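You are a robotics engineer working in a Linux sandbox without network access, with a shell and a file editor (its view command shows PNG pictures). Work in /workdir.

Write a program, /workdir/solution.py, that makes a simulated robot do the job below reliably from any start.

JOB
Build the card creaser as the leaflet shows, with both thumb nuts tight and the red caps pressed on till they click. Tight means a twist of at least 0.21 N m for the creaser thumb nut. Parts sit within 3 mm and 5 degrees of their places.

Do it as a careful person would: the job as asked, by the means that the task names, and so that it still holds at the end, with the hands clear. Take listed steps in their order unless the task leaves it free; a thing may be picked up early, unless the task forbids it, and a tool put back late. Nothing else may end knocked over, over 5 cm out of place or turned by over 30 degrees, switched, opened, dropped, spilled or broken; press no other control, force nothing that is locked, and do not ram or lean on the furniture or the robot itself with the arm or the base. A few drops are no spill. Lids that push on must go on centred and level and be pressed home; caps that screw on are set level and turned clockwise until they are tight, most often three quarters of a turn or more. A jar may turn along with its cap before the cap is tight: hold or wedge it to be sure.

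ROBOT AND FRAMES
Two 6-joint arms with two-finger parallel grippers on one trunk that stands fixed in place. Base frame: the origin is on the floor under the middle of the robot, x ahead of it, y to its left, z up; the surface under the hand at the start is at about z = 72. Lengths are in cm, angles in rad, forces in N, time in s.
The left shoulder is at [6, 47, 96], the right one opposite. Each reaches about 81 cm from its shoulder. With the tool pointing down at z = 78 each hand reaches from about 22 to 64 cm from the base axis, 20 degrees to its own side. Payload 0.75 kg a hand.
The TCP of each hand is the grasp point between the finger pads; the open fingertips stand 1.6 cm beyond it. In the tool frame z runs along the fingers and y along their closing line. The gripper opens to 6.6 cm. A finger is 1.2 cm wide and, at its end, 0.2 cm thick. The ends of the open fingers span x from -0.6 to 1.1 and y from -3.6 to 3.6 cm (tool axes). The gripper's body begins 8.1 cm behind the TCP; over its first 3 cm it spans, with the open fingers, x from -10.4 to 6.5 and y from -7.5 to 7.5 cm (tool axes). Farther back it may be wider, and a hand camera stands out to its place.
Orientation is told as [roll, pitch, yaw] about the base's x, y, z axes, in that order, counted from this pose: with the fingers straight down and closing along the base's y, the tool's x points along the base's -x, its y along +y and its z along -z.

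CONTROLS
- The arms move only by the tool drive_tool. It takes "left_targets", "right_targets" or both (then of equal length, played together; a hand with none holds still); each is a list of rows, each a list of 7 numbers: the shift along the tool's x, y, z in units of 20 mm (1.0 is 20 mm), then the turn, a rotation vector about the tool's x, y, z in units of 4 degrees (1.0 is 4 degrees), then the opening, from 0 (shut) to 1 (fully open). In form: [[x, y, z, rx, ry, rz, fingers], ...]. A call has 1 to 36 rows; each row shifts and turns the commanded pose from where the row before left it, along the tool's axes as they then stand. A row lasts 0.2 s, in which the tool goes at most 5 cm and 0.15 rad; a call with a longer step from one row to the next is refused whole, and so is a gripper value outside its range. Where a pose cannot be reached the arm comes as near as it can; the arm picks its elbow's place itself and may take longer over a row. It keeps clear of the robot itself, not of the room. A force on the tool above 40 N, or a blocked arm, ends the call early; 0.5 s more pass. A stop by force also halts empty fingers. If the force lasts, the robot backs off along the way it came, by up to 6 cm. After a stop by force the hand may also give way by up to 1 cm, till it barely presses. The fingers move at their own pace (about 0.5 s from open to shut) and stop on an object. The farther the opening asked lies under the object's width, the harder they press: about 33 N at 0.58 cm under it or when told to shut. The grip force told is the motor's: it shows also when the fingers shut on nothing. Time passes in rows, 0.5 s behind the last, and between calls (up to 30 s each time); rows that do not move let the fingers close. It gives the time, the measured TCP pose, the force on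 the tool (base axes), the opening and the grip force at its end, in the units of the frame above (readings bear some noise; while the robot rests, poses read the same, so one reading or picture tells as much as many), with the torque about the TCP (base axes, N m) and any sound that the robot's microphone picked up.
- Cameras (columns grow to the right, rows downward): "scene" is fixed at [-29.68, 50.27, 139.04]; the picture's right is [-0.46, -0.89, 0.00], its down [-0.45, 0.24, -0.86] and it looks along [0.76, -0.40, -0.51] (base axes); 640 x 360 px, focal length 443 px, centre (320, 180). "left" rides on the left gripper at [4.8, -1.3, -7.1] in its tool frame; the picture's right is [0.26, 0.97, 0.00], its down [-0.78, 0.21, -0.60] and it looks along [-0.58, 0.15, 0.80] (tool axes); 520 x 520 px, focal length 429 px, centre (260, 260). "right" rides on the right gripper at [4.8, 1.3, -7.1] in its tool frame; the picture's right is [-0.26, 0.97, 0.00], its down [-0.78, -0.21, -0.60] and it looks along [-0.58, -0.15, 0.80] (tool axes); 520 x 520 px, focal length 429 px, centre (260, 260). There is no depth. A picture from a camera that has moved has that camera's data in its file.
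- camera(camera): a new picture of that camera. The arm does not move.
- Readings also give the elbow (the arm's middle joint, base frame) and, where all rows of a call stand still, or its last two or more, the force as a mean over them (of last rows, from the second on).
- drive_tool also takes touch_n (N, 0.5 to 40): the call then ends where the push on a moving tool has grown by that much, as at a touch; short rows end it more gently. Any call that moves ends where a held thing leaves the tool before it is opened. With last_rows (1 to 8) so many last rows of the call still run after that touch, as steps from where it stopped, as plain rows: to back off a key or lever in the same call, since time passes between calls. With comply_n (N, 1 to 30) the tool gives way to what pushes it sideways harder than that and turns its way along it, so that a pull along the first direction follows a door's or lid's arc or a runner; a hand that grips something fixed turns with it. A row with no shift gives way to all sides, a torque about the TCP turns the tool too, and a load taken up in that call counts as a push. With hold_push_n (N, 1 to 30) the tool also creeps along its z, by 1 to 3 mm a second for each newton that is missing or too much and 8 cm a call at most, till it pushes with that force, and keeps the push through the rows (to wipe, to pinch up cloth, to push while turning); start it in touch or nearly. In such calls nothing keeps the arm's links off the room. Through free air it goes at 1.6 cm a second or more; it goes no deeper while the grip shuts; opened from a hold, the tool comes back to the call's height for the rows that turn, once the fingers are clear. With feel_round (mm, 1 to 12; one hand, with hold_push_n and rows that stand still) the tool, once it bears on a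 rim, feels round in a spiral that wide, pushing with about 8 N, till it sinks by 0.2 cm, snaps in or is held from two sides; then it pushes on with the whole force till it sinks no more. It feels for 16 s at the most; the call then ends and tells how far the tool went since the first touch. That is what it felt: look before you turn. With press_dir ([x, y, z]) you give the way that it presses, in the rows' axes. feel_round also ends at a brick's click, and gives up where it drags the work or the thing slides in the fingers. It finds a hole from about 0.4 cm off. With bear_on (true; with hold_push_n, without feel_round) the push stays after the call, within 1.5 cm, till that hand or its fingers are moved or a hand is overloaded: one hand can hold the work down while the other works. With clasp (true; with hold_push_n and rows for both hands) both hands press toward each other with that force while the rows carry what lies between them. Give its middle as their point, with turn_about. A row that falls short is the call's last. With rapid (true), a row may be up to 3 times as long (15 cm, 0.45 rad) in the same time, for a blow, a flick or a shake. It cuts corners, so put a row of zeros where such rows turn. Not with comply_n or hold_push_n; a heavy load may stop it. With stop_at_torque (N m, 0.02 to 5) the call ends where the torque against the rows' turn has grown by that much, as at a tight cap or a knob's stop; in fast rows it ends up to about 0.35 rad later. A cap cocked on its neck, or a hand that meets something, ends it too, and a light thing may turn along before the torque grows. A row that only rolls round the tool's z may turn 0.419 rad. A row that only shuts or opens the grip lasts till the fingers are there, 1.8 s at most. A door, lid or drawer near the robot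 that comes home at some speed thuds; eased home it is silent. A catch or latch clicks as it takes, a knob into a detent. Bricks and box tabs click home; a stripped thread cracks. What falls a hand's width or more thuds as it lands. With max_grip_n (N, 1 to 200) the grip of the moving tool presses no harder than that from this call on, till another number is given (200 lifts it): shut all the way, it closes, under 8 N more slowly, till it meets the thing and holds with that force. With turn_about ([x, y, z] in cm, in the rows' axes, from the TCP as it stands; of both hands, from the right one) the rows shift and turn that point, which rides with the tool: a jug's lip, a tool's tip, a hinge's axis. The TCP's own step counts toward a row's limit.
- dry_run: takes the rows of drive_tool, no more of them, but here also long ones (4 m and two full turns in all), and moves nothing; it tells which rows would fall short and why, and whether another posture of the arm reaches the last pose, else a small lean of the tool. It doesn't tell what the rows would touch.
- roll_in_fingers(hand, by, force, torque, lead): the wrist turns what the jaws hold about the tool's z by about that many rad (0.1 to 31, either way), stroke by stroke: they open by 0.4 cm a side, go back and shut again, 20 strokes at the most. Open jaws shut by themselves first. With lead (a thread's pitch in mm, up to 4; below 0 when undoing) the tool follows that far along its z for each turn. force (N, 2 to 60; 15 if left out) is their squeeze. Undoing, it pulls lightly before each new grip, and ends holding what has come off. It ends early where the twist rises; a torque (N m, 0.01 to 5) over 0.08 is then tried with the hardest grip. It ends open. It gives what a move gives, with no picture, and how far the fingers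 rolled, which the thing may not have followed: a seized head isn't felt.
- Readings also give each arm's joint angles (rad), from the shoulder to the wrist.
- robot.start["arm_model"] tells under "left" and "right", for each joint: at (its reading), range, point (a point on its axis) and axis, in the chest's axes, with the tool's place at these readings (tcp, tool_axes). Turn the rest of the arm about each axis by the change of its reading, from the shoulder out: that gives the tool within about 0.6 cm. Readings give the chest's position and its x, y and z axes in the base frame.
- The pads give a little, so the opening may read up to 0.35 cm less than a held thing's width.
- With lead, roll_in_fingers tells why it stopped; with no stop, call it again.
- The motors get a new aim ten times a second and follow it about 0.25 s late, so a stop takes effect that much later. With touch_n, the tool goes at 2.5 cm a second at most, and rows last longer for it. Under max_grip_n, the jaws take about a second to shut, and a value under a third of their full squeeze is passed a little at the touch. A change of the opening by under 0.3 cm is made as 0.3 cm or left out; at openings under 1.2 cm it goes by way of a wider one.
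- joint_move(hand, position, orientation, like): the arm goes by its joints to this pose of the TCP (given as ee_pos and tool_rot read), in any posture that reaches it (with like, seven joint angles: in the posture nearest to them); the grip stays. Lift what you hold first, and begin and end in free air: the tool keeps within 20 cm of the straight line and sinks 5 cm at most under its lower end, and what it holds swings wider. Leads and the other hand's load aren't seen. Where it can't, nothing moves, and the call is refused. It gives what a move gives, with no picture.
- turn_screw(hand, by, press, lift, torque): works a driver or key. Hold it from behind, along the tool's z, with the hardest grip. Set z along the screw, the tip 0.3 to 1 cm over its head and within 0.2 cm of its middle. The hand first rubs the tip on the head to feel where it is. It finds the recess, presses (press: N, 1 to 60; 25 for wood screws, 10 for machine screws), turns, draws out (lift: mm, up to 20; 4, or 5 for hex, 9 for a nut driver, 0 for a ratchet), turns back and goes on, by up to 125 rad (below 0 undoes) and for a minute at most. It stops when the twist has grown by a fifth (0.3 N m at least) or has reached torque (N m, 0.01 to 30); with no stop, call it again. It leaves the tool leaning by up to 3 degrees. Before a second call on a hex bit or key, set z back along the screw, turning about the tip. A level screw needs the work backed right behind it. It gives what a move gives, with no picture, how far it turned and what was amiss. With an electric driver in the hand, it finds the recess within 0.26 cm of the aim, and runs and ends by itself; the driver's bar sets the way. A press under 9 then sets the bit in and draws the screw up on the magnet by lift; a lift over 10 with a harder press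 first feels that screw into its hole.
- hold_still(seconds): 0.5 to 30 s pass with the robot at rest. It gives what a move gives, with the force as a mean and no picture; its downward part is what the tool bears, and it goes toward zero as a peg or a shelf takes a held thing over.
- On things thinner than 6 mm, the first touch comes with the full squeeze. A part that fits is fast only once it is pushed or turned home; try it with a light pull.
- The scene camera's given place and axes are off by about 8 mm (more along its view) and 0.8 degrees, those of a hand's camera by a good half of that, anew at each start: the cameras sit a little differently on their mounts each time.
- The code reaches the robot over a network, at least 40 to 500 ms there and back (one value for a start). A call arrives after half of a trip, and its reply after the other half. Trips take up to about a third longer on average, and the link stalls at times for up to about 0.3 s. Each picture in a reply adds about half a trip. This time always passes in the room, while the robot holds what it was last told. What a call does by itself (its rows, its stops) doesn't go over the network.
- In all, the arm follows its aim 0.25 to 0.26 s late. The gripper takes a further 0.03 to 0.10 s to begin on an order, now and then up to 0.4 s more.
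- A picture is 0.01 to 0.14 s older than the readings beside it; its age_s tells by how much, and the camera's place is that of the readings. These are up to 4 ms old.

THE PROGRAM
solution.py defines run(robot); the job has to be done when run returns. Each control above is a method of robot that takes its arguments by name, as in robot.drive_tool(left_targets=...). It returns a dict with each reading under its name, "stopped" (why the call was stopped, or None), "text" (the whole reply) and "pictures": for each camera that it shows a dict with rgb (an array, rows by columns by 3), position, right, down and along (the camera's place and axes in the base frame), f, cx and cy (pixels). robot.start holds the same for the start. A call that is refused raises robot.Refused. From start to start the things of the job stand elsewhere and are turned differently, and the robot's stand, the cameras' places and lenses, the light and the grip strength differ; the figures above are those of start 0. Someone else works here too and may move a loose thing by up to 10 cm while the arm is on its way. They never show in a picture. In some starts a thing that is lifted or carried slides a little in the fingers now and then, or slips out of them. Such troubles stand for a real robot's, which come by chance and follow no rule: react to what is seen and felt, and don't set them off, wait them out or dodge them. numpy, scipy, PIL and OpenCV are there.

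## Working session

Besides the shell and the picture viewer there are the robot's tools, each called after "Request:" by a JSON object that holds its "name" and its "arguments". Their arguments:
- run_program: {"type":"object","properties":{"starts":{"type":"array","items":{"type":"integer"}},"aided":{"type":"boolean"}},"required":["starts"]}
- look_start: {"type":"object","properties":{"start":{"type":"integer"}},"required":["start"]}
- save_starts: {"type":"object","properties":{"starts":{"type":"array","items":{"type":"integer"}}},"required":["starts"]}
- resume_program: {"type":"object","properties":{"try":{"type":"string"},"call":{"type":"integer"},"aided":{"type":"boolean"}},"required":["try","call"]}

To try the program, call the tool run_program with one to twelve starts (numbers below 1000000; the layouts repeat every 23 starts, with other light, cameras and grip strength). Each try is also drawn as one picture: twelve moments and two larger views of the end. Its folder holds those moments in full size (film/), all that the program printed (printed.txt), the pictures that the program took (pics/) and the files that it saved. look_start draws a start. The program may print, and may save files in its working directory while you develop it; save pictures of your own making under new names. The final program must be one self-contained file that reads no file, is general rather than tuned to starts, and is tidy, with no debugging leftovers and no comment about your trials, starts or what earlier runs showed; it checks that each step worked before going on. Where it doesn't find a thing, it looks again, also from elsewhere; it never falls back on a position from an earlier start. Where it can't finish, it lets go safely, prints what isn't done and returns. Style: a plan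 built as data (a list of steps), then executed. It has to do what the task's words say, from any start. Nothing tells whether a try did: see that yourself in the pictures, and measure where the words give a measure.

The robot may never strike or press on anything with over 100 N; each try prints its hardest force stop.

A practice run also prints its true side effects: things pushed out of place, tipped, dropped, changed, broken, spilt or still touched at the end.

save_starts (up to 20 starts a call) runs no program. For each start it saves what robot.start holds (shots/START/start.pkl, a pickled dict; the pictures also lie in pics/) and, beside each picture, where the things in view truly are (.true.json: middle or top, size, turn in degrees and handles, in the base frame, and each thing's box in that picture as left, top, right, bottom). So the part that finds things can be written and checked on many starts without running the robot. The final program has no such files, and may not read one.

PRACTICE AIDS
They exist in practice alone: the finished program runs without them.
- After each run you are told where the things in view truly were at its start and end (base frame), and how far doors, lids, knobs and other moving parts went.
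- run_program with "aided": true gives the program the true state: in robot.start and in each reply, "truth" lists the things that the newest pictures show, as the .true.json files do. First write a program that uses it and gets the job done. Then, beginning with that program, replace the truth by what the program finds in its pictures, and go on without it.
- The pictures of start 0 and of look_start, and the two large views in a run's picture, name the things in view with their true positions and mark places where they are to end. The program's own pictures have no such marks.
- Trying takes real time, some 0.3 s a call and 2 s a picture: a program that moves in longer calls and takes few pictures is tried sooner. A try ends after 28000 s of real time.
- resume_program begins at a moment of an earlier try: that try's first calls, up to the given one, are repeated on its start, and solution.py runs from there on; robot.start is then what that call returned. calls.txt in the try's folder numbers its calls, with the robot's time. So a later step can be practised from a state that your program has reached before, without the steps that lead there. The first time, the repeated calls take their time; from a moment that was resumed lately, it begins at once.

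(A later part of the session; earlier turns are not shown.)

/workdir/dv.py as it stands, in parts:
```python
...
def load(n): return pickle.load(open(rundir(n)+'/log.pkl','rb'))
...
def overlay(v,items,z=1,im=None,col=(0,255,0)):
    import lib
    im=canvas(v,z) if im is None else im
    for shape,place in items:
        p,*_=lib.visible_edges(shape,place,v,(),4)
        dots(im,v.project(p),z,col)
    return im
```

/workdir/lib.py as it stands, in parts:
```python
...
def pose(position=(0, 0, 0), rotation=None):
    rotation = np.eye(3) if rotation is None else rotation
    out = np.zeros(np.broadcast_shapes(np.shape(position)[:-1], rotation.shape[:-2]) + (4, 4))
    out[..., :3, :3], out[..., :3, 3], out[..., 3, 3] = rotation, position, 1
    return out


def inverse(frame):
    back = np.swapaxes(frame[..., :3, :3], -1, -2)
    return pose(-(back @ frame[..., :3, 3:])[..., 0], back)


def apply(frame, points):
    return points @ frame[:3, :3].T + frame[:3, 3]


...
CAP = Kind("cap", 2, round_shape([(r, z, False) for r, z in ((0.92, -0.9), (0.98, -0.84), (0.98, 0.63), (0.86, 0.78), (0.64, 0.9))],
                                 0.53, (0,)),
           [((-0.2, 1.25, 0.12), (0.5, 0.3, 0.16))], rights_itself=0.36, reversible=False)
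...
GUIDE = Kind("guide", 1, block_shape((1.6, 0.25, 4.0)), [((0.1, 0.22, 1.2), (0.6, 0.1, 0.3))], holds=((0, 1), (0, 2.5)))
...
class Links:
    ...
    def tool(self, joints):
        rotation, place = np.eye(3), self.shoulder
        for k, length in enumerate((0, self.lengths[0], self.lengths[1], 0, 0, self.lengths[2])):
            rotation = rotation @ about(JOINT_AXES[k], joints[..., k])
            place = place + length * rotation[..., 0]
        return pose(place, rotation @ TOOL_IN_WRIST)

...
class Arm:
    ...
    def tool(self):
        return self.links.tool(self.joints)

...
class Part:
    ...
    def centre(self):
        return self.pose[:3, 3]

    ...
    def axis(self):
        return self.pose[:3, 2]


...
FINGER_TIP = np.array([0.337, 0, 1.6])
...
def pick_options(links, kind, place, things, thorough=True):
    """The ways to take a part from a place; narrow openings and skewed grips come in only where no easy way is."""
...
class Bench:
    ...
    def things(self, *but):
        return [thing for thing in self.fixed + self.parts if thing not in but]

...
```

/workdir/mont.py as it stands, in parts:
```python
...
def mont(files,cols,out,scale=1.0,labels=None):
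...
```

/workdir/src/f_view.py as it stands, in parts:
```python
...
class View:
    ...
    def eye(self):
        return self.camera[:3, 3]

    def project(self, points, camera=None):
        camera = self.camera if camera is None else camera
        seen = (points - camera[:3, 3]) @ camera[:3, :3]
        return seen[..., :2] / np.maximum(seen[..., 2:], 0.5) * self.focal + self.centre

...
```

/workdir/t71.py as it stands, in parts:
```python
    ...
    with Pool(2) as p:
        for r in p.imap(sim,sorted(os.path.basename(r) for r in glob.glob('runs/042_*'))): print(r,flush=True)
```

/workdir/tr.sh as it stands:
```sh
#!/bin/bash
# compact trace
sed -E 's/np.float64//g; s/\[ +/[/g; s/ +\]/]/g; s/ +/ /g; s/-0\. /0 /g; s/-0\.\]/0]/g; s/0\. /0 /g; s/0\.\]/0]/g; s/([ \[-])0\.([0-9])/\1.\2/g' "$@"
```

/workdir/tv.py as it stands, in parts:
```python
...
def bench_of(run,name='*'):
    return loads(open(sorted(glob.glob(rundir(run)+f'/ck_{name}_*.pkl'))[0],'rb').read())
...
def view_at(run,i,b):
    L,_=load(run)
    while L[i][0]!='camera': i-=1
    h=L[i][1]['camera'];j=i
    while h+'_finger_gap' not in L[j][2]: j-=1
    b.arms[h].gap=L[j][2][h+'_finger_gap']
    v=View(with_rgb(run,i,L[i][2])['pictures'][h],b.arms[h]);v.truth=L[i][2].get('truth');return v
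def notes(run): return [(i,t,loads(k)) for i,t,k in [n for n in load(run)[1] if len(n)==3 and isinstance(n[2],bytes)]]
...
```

Request:
{"name": "run_program", "arguments": {"starts": [8,31,54,58,59,61,65,66,68,69]}}

```text
start 8: the program ran to its end; ended at 459 s after 190 calls; force stops 0; side effects: none; picture: runs/044_start8/film.png
truly, at the start (base frame, cm): steel axle middle [61.0, -21.5, 79.0], turned -90.0 degrees; steel axle middle [61.0, -27.5, 79.0], turned -90.0 degrees; creasing wheel middle [43.0, 25.2, 73.9], turned -93.0 degrees; spacer ring middle [45.3, 33.8, 73.9], turned -43.0 degrees; creasing wheel middle [61.8, 10.6, 73.9], turned -1.0 degrees; spacer ring middle [36.1, 7.0, 73.4], turned 85.0 degrees; creasing wheel middle [43.9, -17.9, 73.9], turned -16.0 degrees; spacer ring middle [36.1, 18.8, 73.4], turned 94.0 degrees; creasing wheel middle [52.9, 34.6, 73.9], turned 83.0 degrees; spacer ring middle [59.7, 18.2, 73.9], turned -163.0 degrees; creasing wheel middle [51.5, 21.5, 73.9], turned -90.0 degrees; spacer ring middle [66.3, 24.0, 73.9], turned 108.0 degrees; post sleeve middle [39.7, -44.8, 73.1], turned 174.0 degrees; post sleeve middle [39.5, -35.2, 76.8], turned -171.0 degrees; bridge plate middle [68.0, -9.6, 73.6], turned -173.0 degrees; feed guide middle [61.0, -34.0, 77.8], turned -90.0 degrees
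truly, at the end (base frame, cm): steel axle middle [50.5, -5.2, 78.9], turned -105.0 degrees; steel axle middle [50.5, -0.8, 78.9], turned -59.0 degrees; creasing wheel middle [43.0, 25.2, 73.9], turned -93.0 degrees; spacer ring middle [45.3, 33.8, 73.9], turned -43.0 degrees; creasing wheel middle [61.8, 10.6, 73.9], turned -1.0 degrees; spacer ring middle [36.1, 7.0, 73.4], turned 85.0 degrees; creasing wheel middle [43.9, -17.9, 73.9], turned -16.0 degrees; spacer ring middle [36.1, 18.8, 73.4], turned 94.0 degrees; creasing wheel middle [52.9, 34.6, 73.9], turned 83.0 degrees; spacer ring middle [59.7, 18.2, 73.9], turned -163.0 degrees; creasing wheel middle [51.5, 21.5, 73.9], turned -90.0 degrees; spacer ring middle [66.3, 24.0, 73.9], turned 108.0 degrees; post sleeve middle [39.7, -44.8, 73.1], turned 174.0 degrees; post sleeve middle [39.5, -35.2, 76.8], turned -171.0 degrees; bridge plate middle [68.0, -9.6, 73.6], turned -173.0 degrees; feed guide middle [60.9, -34.1, 77.8], turned -90.0 degrees
left axle done 350.8
right axle done 401.7
hardest nut 3.16
nut moved [ 45.5 -27.9  74. ]

start 31: the program ran to its end; ended at 513 s after 187 calls; force stops 0; side effects: none; picture: runs/044_start31/film.png
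truly, at the start (base frame, cm): steel axle middle [61.0, -21.5, 79.0], turned -90.0 degrees; steel axle middle [61.0, -27.5, 79.0], turned -90.0 degrees; creasing wheel middle [43.0, 25.2, 73.9], turned -93.0 degrees; spacer ring middle [45.3, 33.8, 73.9], turned -43.0 degrees; creasing wheel middle [61.8, 10.6, 73.9], turned -1.0 degrees; spacer ring middle [36.1, 7.0, 73.4], turned 85.0 degrees; creasing wheel middle [43.9, -17.9, 73.9], turned -16.0 degrees; spacer ring middle [36.1, 18.8, 73.4], turned 94.0 degrees; creasing wheel middle [52.9, 34.6, 73.9], turned 83.0 degrees; spacer ring middle [59.7, 18.2, 73.9], turned -163.0 degrees; creasing wheel middle [51.5, 21.5, 73.9], turned -90.0 degrees; spacer ring middle [66.3, 24.0, 73.9], turned 108.0 degrees; post sleeve middle [39.7, -44.8, 73.1], turned 174.0 degrees; post sleeve middle [39.5, -35.2, 76.8], turned -171.0 degrees; bridge plate middle [68.0, -9.6, 73.6], turned -173.0 degrees; feed guide middle [61.0, -34.0, 77.8], turned -90.0 degrees
truly, at the end (base frame, cm): steel axle middle [50.5, -5.2, 78.9], turned -105.0 degrees; steel axle middle [50.5, -0.8, 78.9], turned -58.0 degrees; spacer ring middle [45.3, 33.8, 73.9], turned -43.0 degrees; creasing wheel middle [61.8, 10.6, 73.9], turned -1.0 degrees; spacer ring middle [36.1, 7.0, 73.4], turned 85.0 degrees; creasing wheel middle [43.9, -17.9, 73.9], turned -16.0 degrees; spacer ring middle [36.1, 18.8, 73.4], turned 94.0 degrees; creasing wheel middle [52.9, 34.6, 73.9], turned 83.0 degrees; spacer ring middle [59.7, 18.2, 73.9], turned -163.0 degrees; creasing wheel middle [51.5, 21.5, 73.9], turned -90.0 degrees; spacer ring middle [66.3, 24.0, 73.9], turned 108.0 degrees; post sleeve middle [39.7, -44.8, 73.1], turned 174.0 degrees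; post sleeve middle [39.5, -35.2, 76.8], turned -171.0 degrees; bridge plate middle [68.0, -9.6, 73.6], turned -173.0 degrees; feed guide middle [60.6, -34.2, 77.8], turned -89.0 degrees; creaser thumb nut middle [53.0, -40.1, 74.0], turned 3.0 degrees
left axle done 359.5
right axle done 432.6
hardest nut 3.4
nut moved [ 45.6 -27.9  74. ]

start 54: the program ran to its end; ended at 500 s after 191 calls; force stops 0; side effects: none; picture: runs/044_start54/film.png
truly, at the start (base frame, cm): steel axle middle [61.0, -21.5, 79.0], turned -90.0 degrees; steel axle middle [61.0, -27.5, 79.0], turned -90.0 degrees; creasing wheel middle [43.0, 25.2, 73.9], turned -93.0 degrees; spacer ring middle [45.3, 33.8, 73.9], turned -43.0 degrees; creasing wheel middle [61.8, 10.6, 73.9], turned -1.0 degrees; spacer ring middle [36.1, 7.0, 73.4], turned 85.0 degrees; creasing wheel middle [43.9, -17.9, 73.9], turned -16.0 degrees; spacer ring middle [36.1, 18.8, 73.4], turned 94.0 degrees; creasing wheel middle [52.9, 34.6, 73.9], turned 83.0 degrees; spacer ring middle [59.7, 18.2, 73.9], turned -163.0 degrees; creasing wheel middle [51.5, 21.5, 73.9], turned -90.0 degrees; spacer ring middle [66.3, 24.0, 73.9], turned 108.0 degrees; post sleeve middle [39.7, -44.8, 73.1], turned 174.0 degrees; post sleeve middle [39.5, -35.2, 76.8], turned -171.0 degrees; bridge plate middle [68.0, -9.6, 73.6], turned -173.0 degrees; feed guide middle [61.0, -34.0, 77.8], turned -90.0 degrees
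truly, at the end (base frame, cm): steel axle middle [50.5, -5.2, 78.9], turned -105.0 degrees; steel axle middle [50.5, -0.8, 78.9], turned -58.0 degrees; creasing wheel middle [43.0, 25.2, 73.9], turned -93.0 degrees; spacer ring middle [45.3, 33.8, 73.9], turned -43.0 degrees; creasing wheel middle [61.8, 10.6, 73.9], turned -1.0 degrees; spacer ring middle [36.1, 7.0, 73.4], turned 85.0 degrees; creasing wheel middle [43.9, -17.9, 73.9], turned -16.0 degrees; spacer ring middle [36.1, 18.8, 73.4], turned 94.0 degrees; creasing wheel middle [52.9, 34.6, 73.9], turned 83.0 degrees; spacer ring middle [59.7, 18.2, 73.9], turned -163.0 degrees; creasing wheel middle [51.5, 21.5, 73.9], turned -90.0 degrees; spacer ring middle [66.3, 24.0, 73.9], turned 108.0 degrees; post sleeve middle [39.7, -44.8, 73.1], turned 174.0 degrees; post sleeve middle [39.5, -35.2, 76.8], turned -171.0 degrees; bridge plate middle [68.0, -9.6, 73.6], turned -173.0 degrees; feed guide middle [60.8, -34.1, 77.8], turned -90.0 degrees
left axle done 370.8
right axle done 433.4
hardest nut 3.03
nut moved [ 45.3 -27.9  74. ]

start 58: the program ran to its end; ended at 394 s after 162 calls; force stops 0; side effects: none; picture: runs/044_start58/film.png
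truly, at the start (base frame, cm): steel axle middle [46.0, -21.5, 79.0], turned -90.0 degrees; steel axle middle [46.0, -27.5, 79.0], turned -90.0 degrees; creasing wheel middle [22.6, 5.4, 73.9], turned 76.0 degrees; spacer ring middle [52.4, 22.3, 73.9], turned -89.0 degrees; creasing wheel middle [22.8, 22.6, 73.9], turned -72.0 degrees; spacer ring middle [44.0, 10.6, 73.9], turned -103.0 degrees; creasing wheel middle [32.6, 11.0, 73.9], turned 94.0 degrees; spacer ring middle [40.6, 32.8, 73.9], turned 85.0 degrees; creasing wheel middle [23.6, 32.7, 73.9], turned 143.0 degrees; spacer ring middle [51.9, -1.4, 73.9], turned 104.0 degrees; creasing wheel middle [53.1, 15.1, 73.7], turned -66.0 degrees; spacer ring middle [53.3, 30.3, 73.4], turned -127.0 degrees; post sleeve middle [25.4, -23.8, 76.8], turned 80.0 degrees; post sleeve middle [28.6, -37.3, 76.8], turned 65.0 degrees; bridge plate middle [46.5, -4.0, 73.7], turned -90.0 degrees; feed guide middle [46.0, -34.0, 77.8], turned -90.0 degrees
truly, at the end (base frame, cm): spacer ring middle [52.4, 22.3, 73.9], turned -89.0 degrees; creasing wheel middle [22.8, 22.6, 73.9], turned -72.0 degrees; spacer ring middle [44.0, 10.6, 73.9], turned -103.0 degrees; spacer ring middle [40.6, 32.8, 73.9], turned 85.0 degrees; creasing wheel middle [23.6, 32.7, 73.9], turned 143.0 degrees; spacer ring middle [51.9, -1.4, 73.9], turned 104.0 degrees; creasing wheel middle [53.1, 15.1, 73.7], turned -66.0 degrees; spacer ring middle [53.3, 30.3, 73.4], turned -127.0 degrees; post sleeve middle [25.4, -23.8, 76.8], turned 80.0 degrees; post sleeve middle [28.6, -37.3, 76.8], turned 65.0 degrees; bridge plate middle [46.5, -4.0, 73.7], turned -90.0 degrees; feed guide middle [45.9, -34.1, 77.8], turned -90.0 degrees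; creaser thumb nut middle [24.4, -3.4, 74.0], turned -166.0 degrees; creaser thumb nut middle [22.9, -40.3, 74.0], turned -160.0 degrees; axle cap middle [20.8, -32.5, 73.0], turned 111.0 degrees; axle cap middle [39.9, -38.7, 74.1], turned 81.0 degrees
left axle done 329.1
right axle done 387.5
hardest nut 0.9

start 59: the program ran to its end; ended at 319 s after 145 calls; force stops 0; side effects: none; picture: runs/044_start59/film.png
truly, at the start (base frame, cm): steel axle middle [56.0, -31.5, 79.0], turned -90.0 degrees; steel axle middle [56.0, -37.5, 79.0], turned -90.0 degrees; creasing wheel middle [38.7, 21.3, 73.9], turned 90.0 degrees; spacer ring middle [62.1, 11.5, 73.9], turned 92.0 degrees; creasing wheel middle [38.0, 11.5, 73.9], turned -90.0 degrees; spacer ring middle [42.2, 2.3, 73.9], turned -144.0 degrees; creasing wheel middle [56.2, 0.4, 73.9], turned 63.0 degrees; spacer ring middle [47.1, 17.5, 73.9], turned -33.0 degrees; creasing wheel middle [48.5, 24.2, 73.9], turned -162.0 degrees; spacer ring middle [50.5, 10.8, 73.9], turned -110.0 degrees; creasing wheel middle [32.8, -12.2, 73.9], turned 21.0 degrees; spacer ring middle [63.7, 20.7, 73.3], turned -179.0 degrees; post sleeve middle [55.6, -50.7, 76.8], turned 170.0 degrees; post sleeve middle [34.4, -21.1, 76.8], turned 66.0 degrees; bridge plate middle [62.4, -16.4, 73.7], turned 141.0 degrees; feed guide middle [56.0, -44.0, 77.8], turned -90.0 degrees
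truly, at the end (base frame, cm): steel axle middle [45.5, -15.2, 78.9], turned -30.0 degrees; steel axle middle [45.5, -10.8, 78.9], turned -15.0 degrees; creasing wheel middle [38.7, 21.3, 73.9], turned 90.0 degrees; spacer ring middle [62.1, 11.5, 73.9], turned 92.0 degrees; creasing wheel middle [38.0, 11.5, 73.9], turned -90.0 degrees; spacer ring middle [42.2, 2.3, 73.9], turned -144.0 degrees; creasing wheel middle [56.2, 0.4, 73.9], turned 63.0 degrees; spacer ring middle [47.1, 17.5, 73.9], turned -33.0 degrees; creasing wheel middle [48.5, 24.2, 73.9], turned -162.0 degrees; spacer ring middle [50.5, 10.8, 73.9], turned -110.0 degrees; creasing wheel middle [32.8, -12.2, 73.9], turned 21.0 degrees; spacer ring middle [63.7, 20.7, 73.3], turned -179.0 degrees; post sleeve middle [55.6, -50.7, 76.8], turned 170.0 degrees; post sleeve middle [34.4, -21.1, 76.8], turned 66.0 degrees; bridge plate middle [62.4, -16.4, 73.7], turned 141.0 degrees; feed guide middle [56.0, -44.1, 77.8], turned -89.0 degrees
left axle done 254.0
right axle done 312.8
hardest nut 0.23

start 61: the program ran to its end; ended at 361 s after 149 calls; force stops 0; side effects: none; picture: runs/044_start61/film.png
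truly, at the start (base frame, cm): steel axle middle [56.0, -31.5, 79.0], turned -90.0 degrees; steel axle middle [56.0, -37.5, 79.0], turned -90.0 degrees; creasing wheel middle [38.0, 20.0, 73.9], turned -90.0 degrees; spacer ring middle [60.4, 17.0, 73.9], turned 114.0 degrees; creasing wheel middle [33.3, 11.0, 73.9], turned 170.0 degrees; creasing wheel middle [46.3, 3.6, 73.9], turned -29.0 degrees; spacer ring middle [59.1, 7.7, 73.9], turned -148.0 degrees; creasing wheel middle [46.5, 20.0, 73.9], turned -90.0 degrees; spacer ring middle [58.9, 1.9, 73.9], turned 52.0 degrees; creasing wheel middle [50.2, 11.9, 73.9], turned -85.0 degrees; spacer ring middle [31.7, 0.9, 73.4], turned -82.0 degrees; post sleeve middle [45.9, -38.1, 76.8], turned 46.0 degrees; post sleeve middle [44.7, -49.3, 76.8], turned -13.0 degrees; bridge plate middle [56.5, -14.0, 73.7], turned -90.0 degrees; feed guide middle [56.0, -44.0, 77.8], turned -90.0 degrees; creaser thumb nut middle [33.9, -40.2, 74.0], turned -4.0 degrees
truly, at the end (base frame, cm): steel axle middle [45.5, -15.2, 78.9], turned -14.0 degrees; steel axle middle [45.5, -10.8, 78.9], turned 2.0 degrees; creasing wheel middle [38.0, 20.0, 73.9], turned -90.0 degrees; spacer ring middle [60.4, 17.0, 73.9], turned 114.0 degrees; creasing wheel middle [33.3, 11.0, 73.9], turned 170.0 degrees; spacer ring middle [41.0, 25.9, 73.4], turned -10.0 degrees; creasing wheel middle [46.3, 3.6, 73.9], turned -29.0 degrees; spacer ring middle [59.1, 7.7, 73.9], turned -148.0 degrees; creasing wheel middle [46.5, 20.0, 73.9], turned -90.0 degrees; spacer ring middle [58.9, 1.9, 73.9], turned 52.0 degrees; creasing wheel middle [50.2, 11.9, 73.9], turned -85.0 degrees; spacer ring middle [31.7, 0.9, 73.4], turned -82.0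 degrees; post sleeve middle [45.9, -38.1, 76.8], turned 46.0 degrees; post sleeve middle [44.7, -49.3, 76.8], turned -13.0 degrees; bridge plate middle [56.5, -14.0, 73.7], turned -90.0 degrees; feed guide middle [55.9, -44.0, 77.8], turned -90.0 degrees
left axle done 268.2
right axle done 354.3
hardest nut 0.19

start 65: the program ran to its end; ended at 336 s after 143 calls; force stops 0; side effects: none; picture: runs/044_start65/film.png
truly, at the start (base frame, cm): steel axle middle [51.0, -26.5, 79.0], turned -90.0 degrees; steel axle middle [51.0, -32.5, 79.0], turned -90.0 degrees; creasing wheel middle [29.7, 28.9, 73.9], turned 144.0 degrees; spacer ring middle [55.9, 8.4, 73.9], turned -79.0 degrees; creasing wheel middle [33.0, 16.5, 73.9], turned -90.0 degrees; spacer ring middle [50.3, 6.5, 73.9], turned -176.0 degrees; creasing wheel middle [35.4, 9.0, 73.9], turned 51.0 degrees; spacer ring middle [58.4, 0.5, 73.4], turned 79.0 degrees; creasing wheel middle [44.0, 27.3, 73.9], turned 56.0 degrees; spacer ring middle [58.5, 21.0, 73.4], turned -96.0 degrees; creasing wheel middle [41.5, 16.5, 73.9], turned -90.0 degrees; post sleeve middle [56.8, -12.3, 76.8], turned 135.0 degrees; post sleeve middle [28.0, -11.9, 76.8], turned 127.0 degrees; bridge plate middle [51.5, -9.0, 73.7], turned -90.0 degrees; feed guide middle [51.0, -39.0, 77.8], turned -90.0 degrees; creaser thumb nut middle [34.9, -45.7, 74.0], turned 105.0 degrees
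truly, at the end (base frame, cm): steel axle middle [40.5, -10.2, 78.9], turned -46.0 degrees; steel axle middle [40.5, -5.8, 78.9], turned -16.0 degrees; creasing wheel middle [29.7, 28.9, 73.9], turned 144.0 degrees; spacer ring middle [55.9, 8.4, 73.9], turned -79.0 degrees; creasing wheel middle [33.0, 16.5, 73.9], turned -90.0 degrees; spacer ring middle [50.3, 6.5, 73.9], turned -176.0 degrees; creasing wheel middle [35.4, 9.0, 73.9], turned 51.0 degrees; spacer ring middle [58.4, 0.5, 73.4], turned 79.0 degrees; creasing wheel middle [44.0, 27.3, 73.9], turned 56.0 degrees; spacer ring middle [58.5, 21.0, 73.4], turned -96.0 degrees; creasing wheel middle [41.5, 16.5, 73.9], turned -90.0 degrees; spacer ring middle [25.8, 6.5, 73.4], turned 90.0 degrees; post sleeve middle [56.8, -12.3, 76.8], turned 135.0 degrees; post sleeve middle [28.0, -11.9, 76.8], turned 127.0 degrees; bridge plate middle [51.5, -9.0, 73.7], turned -90.0 degrees; feed guide middle [50.8, -39.1, 77.8], turned -90.0 degrees
left axle done 266.2
right axle done 328.9
hardest nut 0.1

start 66: the program ran to its end; ended at 403 s after 170 calls; force stops 0; side effects: none; picture: runs/044_start66/film.png
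truly, at the start (base frame, cm): steel axle middle [56.0, -21.5, 79.0], turned -90.0 degrees; steel axle middle [56.0, -27.5, 79.0], turned -90.0 degrees; creasing wheel middle [33.9, 33.1, 73.9], turned 42.0 degrees; spacer ring middle [42.3, 11.5, 73.9], turned -128.0 degrees; creasing wheel middle [36.8, 24.3, 73.9], turned -65.0 degrees; spacer ring middle [59.5, 23.0, 73.9], turned -79.0 degrees; creasing wheel middle [35.1, 12.9, 73.9], turned 93.0 degrees; spacer ring middle [51.4, 16.4, 73.9], turned -90.0 degrees; creasing wheel middle [44.0, 33.1, 73.9], turned -159.0 degrees; spacer ring middle [60.9, 1.2, 73.9], turned -2.0 degrees; creasing wheel middle [60.8, 29.7, 73.9], turned -82.0 degrees; spacer ring middle [46.2, 22.6, 73.9], turned 119.0 degrees; post sleeve middle [60.7, -44.8, 73.1], turned -7.0 degrees; post sleeve middle [61.8, -29.4, 76.8], turned -3.0 degrees; bridge plate middle [63.0, -9.0, 73.6], turned -9.0 degrees; feed guide middle [56.0, -34.0, 77.8], turned -90.0 degrees
truly, at the end (base frame, cm): steel axle middle [45.5, -5.2, 78.9], turned -45.0 degrees; steel axle middle [45.5, -0.8, 78.9], turned -58.0 degrees; creasing wheel middle [33.9, 33.1, 73.9], turned 42.0 degrees; spacer ring middle [42.3, 11.5, 73.9], turned -128.0 degrees; creasing wheel middle [36.8, 24.3, 73.9], turned -65.0 degrees; spacer ring middle [59.5, 23.0, 73.9], turned -79.0 degrees; creasing wheel middle [35.1, 12.9, 73.9], turned 93.0 degrees; spacer ring middle [51.4, 16.4, 73.9], turned -90.0 degrees; creasing wheel middle [44.0, 33.1, 73.9], turned -159.0 degrees; spacer ring middle [57.6, 5.9, 73.9], turned -1.0 degrees; creasing wheel middle [60.8, 29.7, 73.9], turned -82.0 degrees; spacer ring middle [46.2, 22.6, 73.9], turned 119.0 degrees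; post sleeve middle [60.7, -44.8, 73.1], turned -7.0 degrees; post sleeve middle [61.8, -29.4, 76.8], turned -3.0 degrees; bridge plate middle [63.0, -9.0, 73.6], turned -9.0 degrees; feed guide middle [55.6, -34.2, 77.8], turned -89.0 degrees
left axle done 342.8
right axle done 395.4
hardest nut 0.06

start 68: the program ran to its end; ended at 325 s after 140 calls; force stops 0; side effects: none; picture: runs/044_start68/film.png
truly, at the start (base frame, cm): steel axle middle [51.0, -16.5, 79.0], turned -90.0 degrees; steel axle middle [51.0, -22.5, 79.0], turned -90.0 degrees; creasing wheel middle [29.7, 36.8, 73.9], turned 139.0 degrees; spacer ring middle [43.1, 40.8, 73.4], turned 16.0 degrees; creasing wheel middle [28.5, 26.4, 73.9], turned 165.0 degrees; spacer ring middle [56.2, 31.8, 73.9], turned -44.0 degrees; creasing wheel middle [58.1, 9.1, 73.7], turned -157.0 degrees; spacer ring middle [41.3, 28.4, 73.9], turned -122.0 degrees; creasing wheel middle [47.7, 27.4, 73.9], turned -91.0 degrees; spacer ring middle [55.7, 19.8, 73.9], turned 102.0 degrees; creasing wheel middle [28.5, 12.5, 73.9], turned 94.0 degrees; post sleeve middle [44.8, -17.6, 76.8], turned -106.0 degrees; post sleeve middle [56.9, -4.3, 76.8], turned 19.0 degrees; bridge plate middle [51.5, 1.0, 73.7], turned -90.0 degrees; feed guide middle [51.0, -29.0, 77.8], turned -90.0 degrees; creaser thumb nut middle [28.8, -23.3, 74.0], turned 164.0 degrees
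truly, at the end (base frame, cm): steel axle middle [40.5, -0.2, 78.9], turned -45.0 degrees; steel axle middle [40.5, 4.2, 78.9], turned -60.0 degrees; creasing wheel middle [29.7, 36.8, 73.9], turned 139.0 degrees; spacer ring middle [43.1, 40.8, 73.4], turned 16.0 degrees; creasing wheel middle [28.5, 26.4, 73.9], turned 165.0 degrees; spacer ring middle [56.2, 31.8, 73.9], turned -44.0 degrees; creasing wheel middle [58.1, 9.1, 73.7], turned -157.0 degrees; spacer ring middle [41.3, 28.4, 73.9], turned -122.0 degrees; creasing wheel middle [47.7, 27.4, 73.9], turned -91.0 degrees; spacer ring middle [55.7, 19.8, 73.9], turned 102.0 degrees; creasing wheel middle [28.5, 12.5, 73.9], turned 94.0 degrees; spacer ring middle [26.6, 4.5, 73.4], turned -129.0 degrees; post sleeve middle [44.8, -17.6, 76.8], turned -106.0 degrees; post sleeve middle [56.9, -4.3, 76.8], turned 19.0 degrees; bridge plate middle [51.5, 1.0, 73.7], turned -90.0 degrees; feed guide middle [50.8, -29.2, 77.8], turned -90.0 degrees
left axle done 258.4
right axle done 316.9
hardest nut 0.24

start 69: the program ran to its end; ended at 602 s after 229 calls; force stops 0; side effects: none; picture: runs/044_start69/film.png
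truly, at the start (base frame, cm): steel axle middle [56.0, -26.5, 79.0], turned -90.0 degrees; steel axle middle [56.0, -32.5, 79.0], turned -90.0 degrees; creasing wheel middle [38.0, 25.0, 73.9], turned -90.0 degrees; spacer ring middle [31.7, 27.0, 73.4], turned -179.0 degrees; creasing wheel middle [49.0, 9.6, 73.9], turned 179.0 degrees; spacer ring middle [52.6, -5.0, 73.9], turned 103.0 degrees; creasing wheel middle [33.2, -10.4, 73.9], turned 108.0 degrees; spacer ring middle [59.9, 10.1, 73.9], turned 115.0 degrees; creasing wheel middle [49.1, 27.3, 73.9], turned -161.0 degrees; spacer ring middle [40.6, 6.4, 73.9], turned -33.0 degrees; creasing wheel middle [37.8, 17.1, 73.9], turned -151.0 degrees; spacer ring middle [61.3, 20.3, 73.9], turned -137.0 degrees; post sleeve middle [43.3, -26.6, 76.8], turned -52.0 degrees; post sleeve middle [48.0, -37.8, 76.8], turned -103.0 degrees; bridge plate middle [63.3, -13.2, 73.4], turned -85.0 degrees; feed guide middle [56.0, -39.0, 77.8], turned -90.0 degrees
truly, at the end (base frame, cm): steel axle middle [45.5, -10.2, 78.9], turned -15.0 degrees; steel axle middle [45.5, -5.8, 78.9], turned -45.0 degrees; creasing wheel middle [38.0, 25.0, 73.9], turned -90.0 degrees; spacer ring middle [31.7, 27.0, 73.4], turned -179.0 degrees; creasing wheel middle [49.0, 9.6, 73.9], turned 179.0 degrees; spacer ring middle [39.4, -35.6, 73.9], turned 86.0 degrees; creasing wheel middle [33.2, -10.4, 73.9], turned 108.0 degrees; spacer ring middle [59.9, 10.1, 73.9], turned 115.0 degrees; creasing wheel middle [49.1, 27.3, 73.9], turned -161.0 degrees; spacer ring middle [40.6, 6.4, 73.9], turned -33.0 degrees; creasing wheel middle [37.8, 17.1, 73.9], turned -151.0 degrees; spacer ring middle [61.3, 20.3, 73.9], turned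 -137.0 degrees; post sleeve middle [43.3, -26.6, 76.8], turned -52.0 degrees; post sleeve middle [48.0, -37.8, 76.8], turned -103.0 degrees; bridge plate middle [69.4, -17.1, 72.5], turned -115.0 degrees; feed guide middle [55.6, -39.2, 77.8], turned -90.0 degrees
left axle done 523.8
right axle done 595.5
hardest nut 0.59
```

```bash
cd /workdir; export OMP_NUM_THREADS=1; for s in 8 31 54; do ./tr.sh runs/044_start$s/trace.txt | awk '/== nut/{f=1} f' | grep -E "==|gripped|held|pick" | cut -c1-110; done; ./tr.sh runs/044_start69/trace.txt | awk '$1>80 && $1<180' | grep -E "==|shove|search|setback|rethink|examine" | cut -c1-150; for s in 58 59 61 65 66 68; do ./tr.sh runs/044_start$s/trace.txt | grep -E "shove|search|setback|ease" | sed "s/^/$s: /" | cut -c1-130; done; sed -i "s/runs\/042_\*/runs\/044_*/" t71.py
```

```text
166 402s == nut 3.29
178 431s at pick [-.04 .06 -.1 0 0 0] [-1.8 .6 .9]
179 433s gripped 2.90 20.80 [.03 -.21 -.17 0 0 0]
182 438s held 2.90 .74 168 [.04 .07 -.03 .02 0 -.01]
185 446s held 2.90 .75 169 [.01 0 -.02 0 0 0]
162 433s == nut 3.53
175 484s at pick [0 .02 .09 0 -.01 0] [4.6 2.5 -3.1]
176 485s gripped 2.92 20.00 [.1 .04 .17 0 -.01 0]
179 490s held 2.92 .73 208 [.06 0 -.03 .01 .01 0]
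182 499s held 2.92 .70 208 [0 0 -.01 0 0 0]
165 433s == nut 3.15
178 469s at pick [.07 .04 .01 .02 0 -.01] [8.5 3.5 -3.3]
179 471s gripped 2.92 28.30 [.12 .14 .03 .02 0 -.01]
182 476s held 2.92 .74 204 [.01 .05 -.01 0 0 0]
185 484s held 2.92 .72 204 [.01 0 -.01 0 0 0]
82 162s search nut .77 [31.07 -20.66 73.48] [-1. .05 .01]
89 197s rethink .72 [.26 .1 -.09 0 -.1 -.04]
89 197s == ease ring inf 2.20 5.28
92 215s examine ring .88 [0 .21 -.01 .02 0 0]
95 219s examine ring .85 [-.05 .03 -.02 0 -.01 0]
108 249s == ease bridge inf inf inf
108 249s shove bridge 5.02 inf
111 272s examine bridge .98 [-.03 .19 -.05 .01 0 .01]
116 288s shoved True [4.76 -2.75 -.9] [-.67 .79 -.56 0 .01 .01] [-9.4 -2.2 7.2]
127 308s search bridge [(1.08, [67.2, -15.1, 72.4])]
127 308s == ease bridge 5.37 5.37 8.70
127 308s shove bridge 4.26 4.37
130 336s examine bridge 1.06 [-.03 .01 -.1 0 0 0]
135 353s shoved True [2.75 -4.76 .04] [-.86 1.33 -.57 -.01 .02 .02] [1.2 2.3 7.4]
146 373s search bridge [(1.08, [69.5, -19.4, 72.4])]
146 373s == ease bridge 4.80 5.14 8.52
146 373s shove bridge 3.47 3.80
149 407s examine bridge 1.07 [-.08 .04 -.09 0 0 0]
157 432s shoved True [-2.75 4.76 .11] [.04 -1.01 -.31 .01 .01 -.01] [4.6 -.3 .7]
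168 451s search bridge [(1.07, [69.5, -16.7, 72.4])]
168 451s == ease bridge 4.15 4.45 7.35
168 451s shove bridge 3.89 3.15
168 451s == left axle .07 right 9.98 1
171 473s examine axle .76 [.02 .08 -.01 0 0 .01]
174 477s examine axle .80 [.03 .05 -.04 0 0 .01]
58: 81 158s search ring .76 [52.84 30.74 73.32] [.66 .01 .75]
58: 87 195s search cap .64 [20.86 -32.44 73.01] [.98 .08 .17]
58: 94 213s == ease cap inf inf inf
58: 94 213s shove cap inf 8
58: 111 271s creaser .88 136 [.06 .04 0 0 0 0]
58: 133 329s creaser .90 152 [.07 -.01 .01 0 0 0]
58: 150 365s creaser .84 158 [0 -.01 .01 0 0 0]
58: 161 388s creaser .86 196 [0 .01 -.01 0 0 0]
59: 102 225s creaser .82 74 [.03 .01 .01 0 0 0]
59: 105 232s creaser .84 207 [.04 .02 -.01 0 0 0]
59: 116 254s creaser .87 185 [.03 0 .01 0 0 0]
59: 131 286s creaser .83 113 [.02 .04 .01 0 0 0]
59: 144 313s creaser .87 161 [.03 .02 .01 0 0 0]
61: 101 240s creaser .85 140 [.04 -.01 -.04 0 0 0]
61: 113 268s creaser .89 156 [.02 -.05 -.02 0 0 0]
61: 129 306s creaser .89 197 [.02 .03 -.02 0 0 0]
61: 148 354s creaser .91 252 [.01 .02 -.01 0 0 0]
65: 98 235s creaser .87 116 [.02 -.02 -.02 0 0 0]
65: 112 266s creaser .91 149 [.04 -.05 0 0 0 0]
65: 129 302s creaser .90 169 [.01 -.02 0 0 0 0]
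65: 142 329s creaser .93 189 [.01 -.02 0 0 0 0]
66: 82 170s search cap .79 [42.87 -46.93 72.87] [-.02 .19 .98]
66: 89 196s == ease ring inf 3.90 7.17
66: 89 196s shove ring 1.81 2.90
66: 100 245s shoved True [-2.75 4.76 .03] [-.52 .03 -.4 -.01 .02 0] [3.6 -2.9 -1.2]
66: 111 265s search ring [(0.94, [58.0, 5.7, 73.9])]
66: 130 318s creaser .86 211 [.08 .03 0 0 0 0]
66: 142 343s creaser .94 192 [.07 -.02 0 0 0 0]
66: 159 376s creaser .83 163 [-.01 .03 .02 0 0 0]
66: 169 395s creaser .88 187 [.03 0 .01 0 0 0]
68: 98 231s creaser .91 161 [-.1 .05 0 0 0 0]
68: 111 258s creaser .96 161 [-.11 .06 0 0 0 0]
68: 127 292s creaser .81 149 [-.01 -.04 0 0 0 0]
68: 139 317s creaser .88 165 [-.03 -.05 0 0 0 0]
```

```bash
cd /workdir; export OMP_NUM_THREADS=1; sed -i "s/sorted(os.path.basename(r) for r in glob.glob('runs\/04[0-9]_\*'))/sys.argv[1:]/" t71.py; time python3 t71.py 044_start69 044_start66 044_start58 044_start65 044_start68 044_start8 2>&1 | cut -c1-400
```

```text
69 wheel[38, 17]:0.0+4.1>rest ring[60, 10]:1.1+2.5 bridge[69, -17]:4.2+0.4 nut[31, -21]:0.2+5.0>rest
66 ring[47, 22]:0.7+2.9
58 ring[53, 31]:0.8+3.3>rest cap:INF[([21.0, -32.0, 73.0], inf)]
65 ring[50, 7]:0.3+3.8>rest ring[25, 6]:0.3+3.6>rest ring[58, 21]:0.7+3.6>rest ring[58, 1]:2.3+4.1>rest
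68 wheel[58, 10]:0.9+2.7>rest
t8 ring[45, 34]:0.1+4.8>rest wheel[43, 25]:0.9+3.0 ring[36, 19]:0.2+3.8>rest ring[36, 7]:0.0+4.3>rest bridge[68, -9]:3.1+1.8
real	3m49.377s
user	6m47.976s
sys	0m3.272s
```

```bash
cd /workdir; export OMP_NUM_THREADS=1; ./tr.sh runs/041_start58/trace.txt | awk '$1>1175 && $1<1245' | grep -vE "twist|press" | cut -c1-130 | head -40; cat > t84.py <<'E'
from t52 import *
for run,ck in (('041_start58','stock'),('044_start58','axles')):
    b=bench_of(run,ck)
    cap=min([p for p in b.parts if p.kind is CAP],key=lambda p:p.centre[0])
    print(run,cap.centre.round(2),cap.axis.round(2),round(cap.score,2),b.board.pose[:3,3].round(2))
    b.parts=[p for p in b.parts if p.kind in (CAP,GUIDE)]
    for arm in b.arms.values():
        for p in sorted(pick_options(arm.links,CAP,cap.pose,b.things(cap)),key=lambda p:p.cost)[:5]:
            print('  ',arm.hand,round(p.cost,2),apply(inverse(p.frame)@p.tool,FINGER_TIP).round(2),p.tool[:3,2].round(2),p.tool[:3,1].round(2),p.gap)
E
python3 t84.py; ./tr.sh runs/044_start58/trace.txt | awk '$1>80 && $1<96' | cut -c1-130;  python3 tv.py 044_start58 90 93 2>&1 | tail -1
```

```text
1176 2827s locate .69 445 [-.04 .03 .01 0 0 0]
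1176 2827s == right cap 9.82 right 24.12 30
1179 2844s examine cap .84 [.17 .03 .08 .01 -.05 -.01]
1182 2850s rethink .77 [-.1 -.05 -.13 .21 .01 .02]
1185 2857s examine cap .67 [-.08 .07 -.13 0 -.01 .01]
1187 2862s at pick [.03 .02 -.02 0 0 0] [.7 1.5 1.7]
1188 2863s gripped 1.89 33.30 [.09 .05 -.18 .01 0 0]
1191 2868s held 1.89 .73 124 [-.1 -.01 -.06 .01 -.02 .02]
1191 2868s seat 8.43 .00 0 .50 34.70
1195 2884s held 1.84 .68 122 [.01 .01 -.03 0 -.03 0]
1198 2890s put [.06 .15 .52 0 0 .01] [-.5 -.9 1.8]
1200 2894s == right cap 4.84 right 24.92 30
1203 2906s examine cap .88 [.39 -.29 -.15 0 .18 .07]
1206 2912s rethink .87 [-.01 .09 .02 0 -.01 .02]
1209 2921s examine cap .79 [-.13 0 .05 0 -.05 .01]
1211 2926s at pick [-.03 0 0 0 .01 0] [-.9 -.8 5.2]
1212 2927s gripped 1.84 33.00 [.15 -.24 -.22 .01 .02 0]
1215 2932s held 1.84 .67 133 [-.04 -.03 -.08 .01 .01 -.04]
1215 2932s seat 4.37 .00 .36 .50 58.11
1219 2943s held 1.84 .73 136 [.04 .01 -.07 0 .01 -.01]
1222 2950s put [-.11 -.04 .54 0 .01 0] [-2.4 .2 .8]
1224 2954s == right cap .05 right .00 1
1227 2962s examine cap .98 [.26 -.78 -.1 .02 -.09 0]
1230 2968s rethink .97 [-.03 .03 -.02 -.01 .08 0]
1233 2977s examine cap .94 [.01 0 .01 0 .05 0]
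1235 2982s at pick [-.08 -.03 .07 0 0 0] [.3 .5 1.7]
1236 2983s gripped 1.89 32.80 [.28 -.73 -.05 0 -.01 0]
1239 2988s held 1.89 .92 89 [.19 .03 -.13 0 .01 0]
1239 2988s seat .24 .70 .00 .00 1.93
1242 2994s held 1.89 .93 89 [0 0 0 0 0 0]
1242 2994s creaser .87 174 [.04 -.02 .01 0 0 0]
041_start58 [ 20.9  -32.45  72.97] [0.99 0.1  0.01] 0.67 [35.28 -2.82 75.  ]
   right 0.45 [ 0.3  -0.   -0.17] [-0.49 -0.05 -0.87] [-0.1   0.99 -0.01] 3.8
   right 1.46 [ 0.09 -0.    0.27] [-0.33 -0.04 -0.94] [-0.1   0.99 -0.01] 3.8
   right 1.77 [-0.43  0.   -0.25] [-0.49 -0.05 -0.87] [ 0.1  -0.99  0.01] 3.8
   right 2.22 [-0.66  0.    0.06] [-0.33 -0.04 -0.94] [ 0.1  -0.99  0.01] 3.8
044_start58 [ 20.84 -32.45  72.97] [-0.13  0.96  0.24] 0.79 [35.31 -2.8  75.  ]
81 158s search ring .76 [52.84 30.74 73.32] [.66 .01 .75]
87 195s rethink .88 [-.04 -.2 .07 .12 -.01 .15]
87 195s search cap .64 [20.86 -32.44 73.01] [.98 .08 .17]
94 213s rethink .79 [-.02 0 -.05 .09 -.03 1.63]
94 213s == ease cap inf inf inf
94 213s shove cap inf 8
94 213s == left axle .00 right .06 1
```

View /workdir/v/a.png

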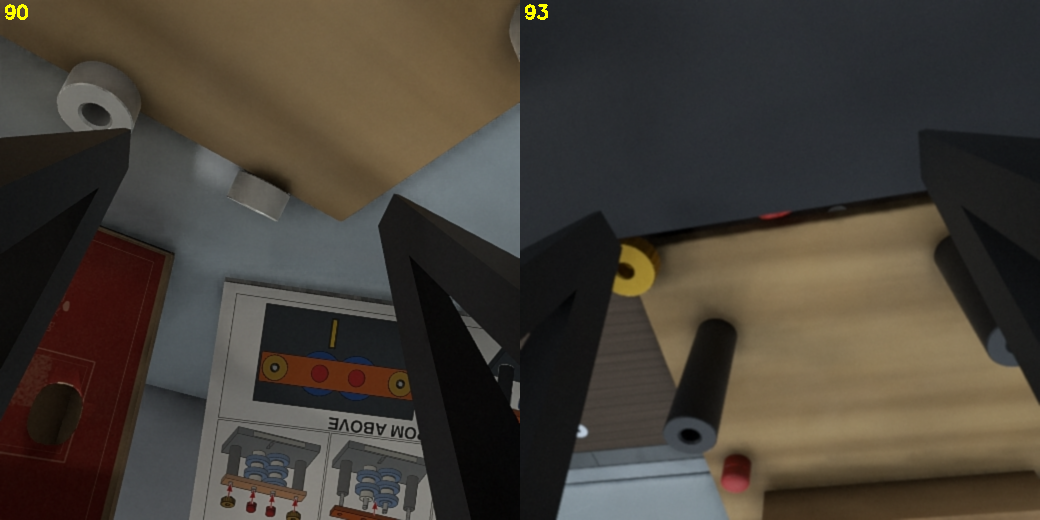

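```bash
cd /workdir; export OMP_NUM_THREADS=1; grep -n camera runs/044_start58/calls.txt | sed -n '27,34p'; python3 tv.py 044_start58 94:3 2>&1 | tail -1; cp v/a.png v/b.png; python3 - <<'E'
from t52 import *
run='044_start58';L,_=load(run);b=bench_of(run,'stock')
P=[k['pose'] for i,t,k in notes(run) if t=='rethink'][-1]
ims=[]
for i in [i for i in range(88,95) if L[i][0]=='camera']:
    v=view_at(run,i,b);im=overlay(v,[(CAP.shape,P)],3);c=np.clip(v.project(P[:3,3])*3,200,1560-200).astype(int)
    ims.append(im[c[1]-200:c[1]+200,c[0]-200:c[0]+200]);print(i,v.eye.round(1))
mont(ims,len(ims),'v/a.png',1,[str(k) for k in range(len(ims))])
E
sed -n 1,64p src/f_view.py; sed -n 82,154p src/f_view.py
```

```text
81:81 158.9 s camera
84:84 189.6 s camera
87:87 195.1 s camera
91:91 206.1 s camera
94:94 213.0 s camera
97:97 243.7 s camera
100:100 249.3 s camera
108:108 264.6 s camera
91 [ 14.  -30.1  93. ]
94 [ 17.6 -38.8  92.8]


# ---------------------------------------------------------------- pictures

class View:
    """A hand camera's picture, with the posture it was taken in."""

    def __init__(self, picture, arm):
        self.image = cv2.GaussianBlur(picture["rgb"].astype(np.float32), (0, 0), 0.6)
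        self.focal, self.centre = picture["f"], np.array([picture["cx"], picture["cy"]]) - 0.5
        self.arm, self.gap, self.likenesses = arm, arm.gap, {}
        self.read = arm.links.joints(picture_pose(picture) @ inverse(arm.given_mount))
        self.refresh()

    def refresh(self):
        """Places the camera by the arm's present calibration and masks the fingers."""
        self.tool = self.arm.links.tool(self.read + self.arm.offset)
        self.camera, self.fingers = self.tool @ self.arm.mount, {}
        for side in (1, -1):
            covered = np.zeros(self.image.shape[:2], np.uint8)
            corners = self.project(finger_corners(self.gap, side, 3), self.arm.mount)
            cv2.fillConvexPoly(covered, cv2.convexHull(corners.astype(np.int32)), 1)
            self.fingers[side] = cv2.dilate(covered, np.ones((9, 9))) > 0

    def moved(self, tool):
        """This view's geometry for another pose of the tool, to tell what would show from there."""
        view = copy.copy(self)
        view.tool, view.camera = tool, tool @ self.arm.mount
        return view

    @property
    def eye(self):
        return self.camera[:3, 3]

    def project(self, points, camera=None):
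        camera = self.camera if camera is None else camera
        seen = (points - camera[:3, 3]) @ camera[:3, :3]
        return seen[..., :2] / np.maximum(seen[..., 2:], 0.5) * self.focal + self.centre

    def inside(self, pixels, border=3):
        return ((pixels > border) & (pixels < np.array(self.image.shape[1::-1]) - 1 - border)).all(-1)

    def pick(self, array, pixels):
        columns, rows = np.moveaxis(np.clip(pixels + 0.5, 0, np.array(self.image.shape[1::-1]) - 1).astype(int), -1, 0)
        return array[rows, columns]

    def shows(self, points):
        """Which of the points are in the picture; a line of sight that stays between the pads passes the fingers."""
        pixels, aside = self.project(points), (points - self.tool[:3, 3]) @ self.tool[:3, 1]
        shown = self.inside(pixels) & ((points - self.eye) @ self.camera[:3, 2] > 1)
        for side, covered in self.fingers.items():
            shown &= ~self.pick(covered, pixels) | (np.maximum(side * aside - 0.2, side * self.arm.mount[1, 3]) < self.gap / 2)
        return shown

    def sees(self, points, others):
        """Which of the points show in the picture and aren't hidden by other things."""
        seen = self.shows(points)
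        for other in others:
            back = inverse(other.pose)
            own, eye = apply(back, points), apply(back, self.eye)
            if len(own) and other.shape.may_hide(own, eye):
                seen &= ~other.shape.hides(own, eye, skin=-0.03)
        return seen

        ticks = np.arange(-int(2 * reach + 3), int(2 * reach + 3) + 1)
        line = (pixels[:, None] + ticks[:, None] * across[:, None]).astype(np.float32)
        colours = sum(cv2.remap(self.image, line + (side * along[:, None]).astype(np.float32), None, cv2.INTER_LINEAR,
                                borderMode=cv2.BORDER_REPLICATE) for side in (-1.5, 0, 1.5)) / 3
        slope = np.linalg.norm(colours[:, 2:] - colours[:, :-2], axis=2)
        before, here, after, ticks = slope[:, :-2], slope[:, 1:-1], slope[:, 2:], ticks[2:-2]
        faint = 4 + 0.22 * colours.mean((1, 2))[:, None]
        strength = np.where((here >= before) & (here > after) & (here > faint / 3), here / (here + faint), 0)
        best = np.arange(len(points)), (strength * np.exp(-0.5 * (ticks / reach) ** 2)).argmax(1)
        fine = 0.5 * (before - after)[best] / np.minimum((before - 2 * here + after)[best], -1e-6)
        return pixels, across, ticks[best[1]] + np.clip(fine, -1, 1), strength[best]

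    def leverage(self, points, across):
        """How far points move across their edges, in pixels, for each cm they shift."""
        seen = (points - self.eye) @ self.camera[:3, :3]
        inward = -(across * seen[:, :2]).sum(1) / seen[:, 2]
        return (np.c_[across, inward] * self.focal / seen[:, 2:]) @ self.camera[:3, :3].T


@dataclass
class Fit:
    """A pose fitted to pictures, and the number of edge points that it rests on.

    support is the share of these points at which an edge was found; hole is that share among the points
    round holes, and level among those that tell how high the shape is.
    """
    pose: np.ndarray
    count: int = 0
    support: float = 0.0
    hole: float = 0.0
    level: float = 0.0


def visible_edges(shape, place, view, others, spacing):
    eye = apply(inverse(place), view.eye)
    points, tangents, holes = shape.edges(eye, spacing * norm(eye) / view.focal)
    points, tangents = apply(place, points), tangents @ place[:3, :3].T
    seen = view.sees(points, others)
    return points[seen], tangents[seen], holes[seen]


def fit_edges(shape, start, views, reaches, leeway, others=(), spacing=4, slack=0.01, axes=np.eye(3)):
    """Moves a shape from a starting pose till its edges lie on those of the pictures.

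    leeway tells how far it may be expected to shift along and turn about the axes, and slack by how many
    pixels each picture may be off as a whole; others are things that may hide the shape.
    """
    place, slips = start, np.zeros((len(views), 2))
    turned = block_diag(axes, axes, np.eye(slips.size))
    stiffness = turned / np.square(np.r_[leeway, np.repeat(np.broadcast_to(slack, len(views)), 2)]) @ turned.T
    for reach in reaches:
        rows = []
        for view, slip, own in zip(views, slips, np.eye(len(views))):
            points, tangents, holes = visible_edges(shape, place, view, others, spacing)
            if len(points):
                _, across, offsets, strength = view.find_edges(points, tangents, reach, slip=slip)
                lever = view.leverage(points, across)
                rows.append(np.c_[lever, np.cross(points - place[:3, 3], lever), np.kron(own, across),
                                  offsets, strength, holes])
        if not rows:
            return Fit(start)
        rows = np.vstack(rows)
        jacobian, (offsets, strength, holes), change = rows[:, :-3], rows[:, -3:].T, np.zeros(len(stiffness))
        gone = np.r_[difference(place, start), slips.ravel()]
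        for _ in range(3):
            misses = offsets - jacobian @ change
            weights = strength / (1 + (misses / reach) ** 2) ** 2 / max(reach, 1) ** 2
            change += np.linalg.solve(jacobian.T @ (jacobian * weights[:, None]) + stiffness,
                                      jacobian.T @ (weights * misses) - stiffness @ (gone + change))
        place, slips = nudged(place, change), slips + change[6:].reshape(-1, 2)
    found = np.minimum(strength / 0.4, 1) * np.exp(-0.5 * ((offsets - jacobian @ change) / 0.8) ** 2)
    lifts = jacobian[:, 2] ** 2
    return Fit(place, len(found), found.mean(), (found @ holes + 1.8) / (holes.sum() + 3), found @ lifts / (lifts.sum() + 300))
```

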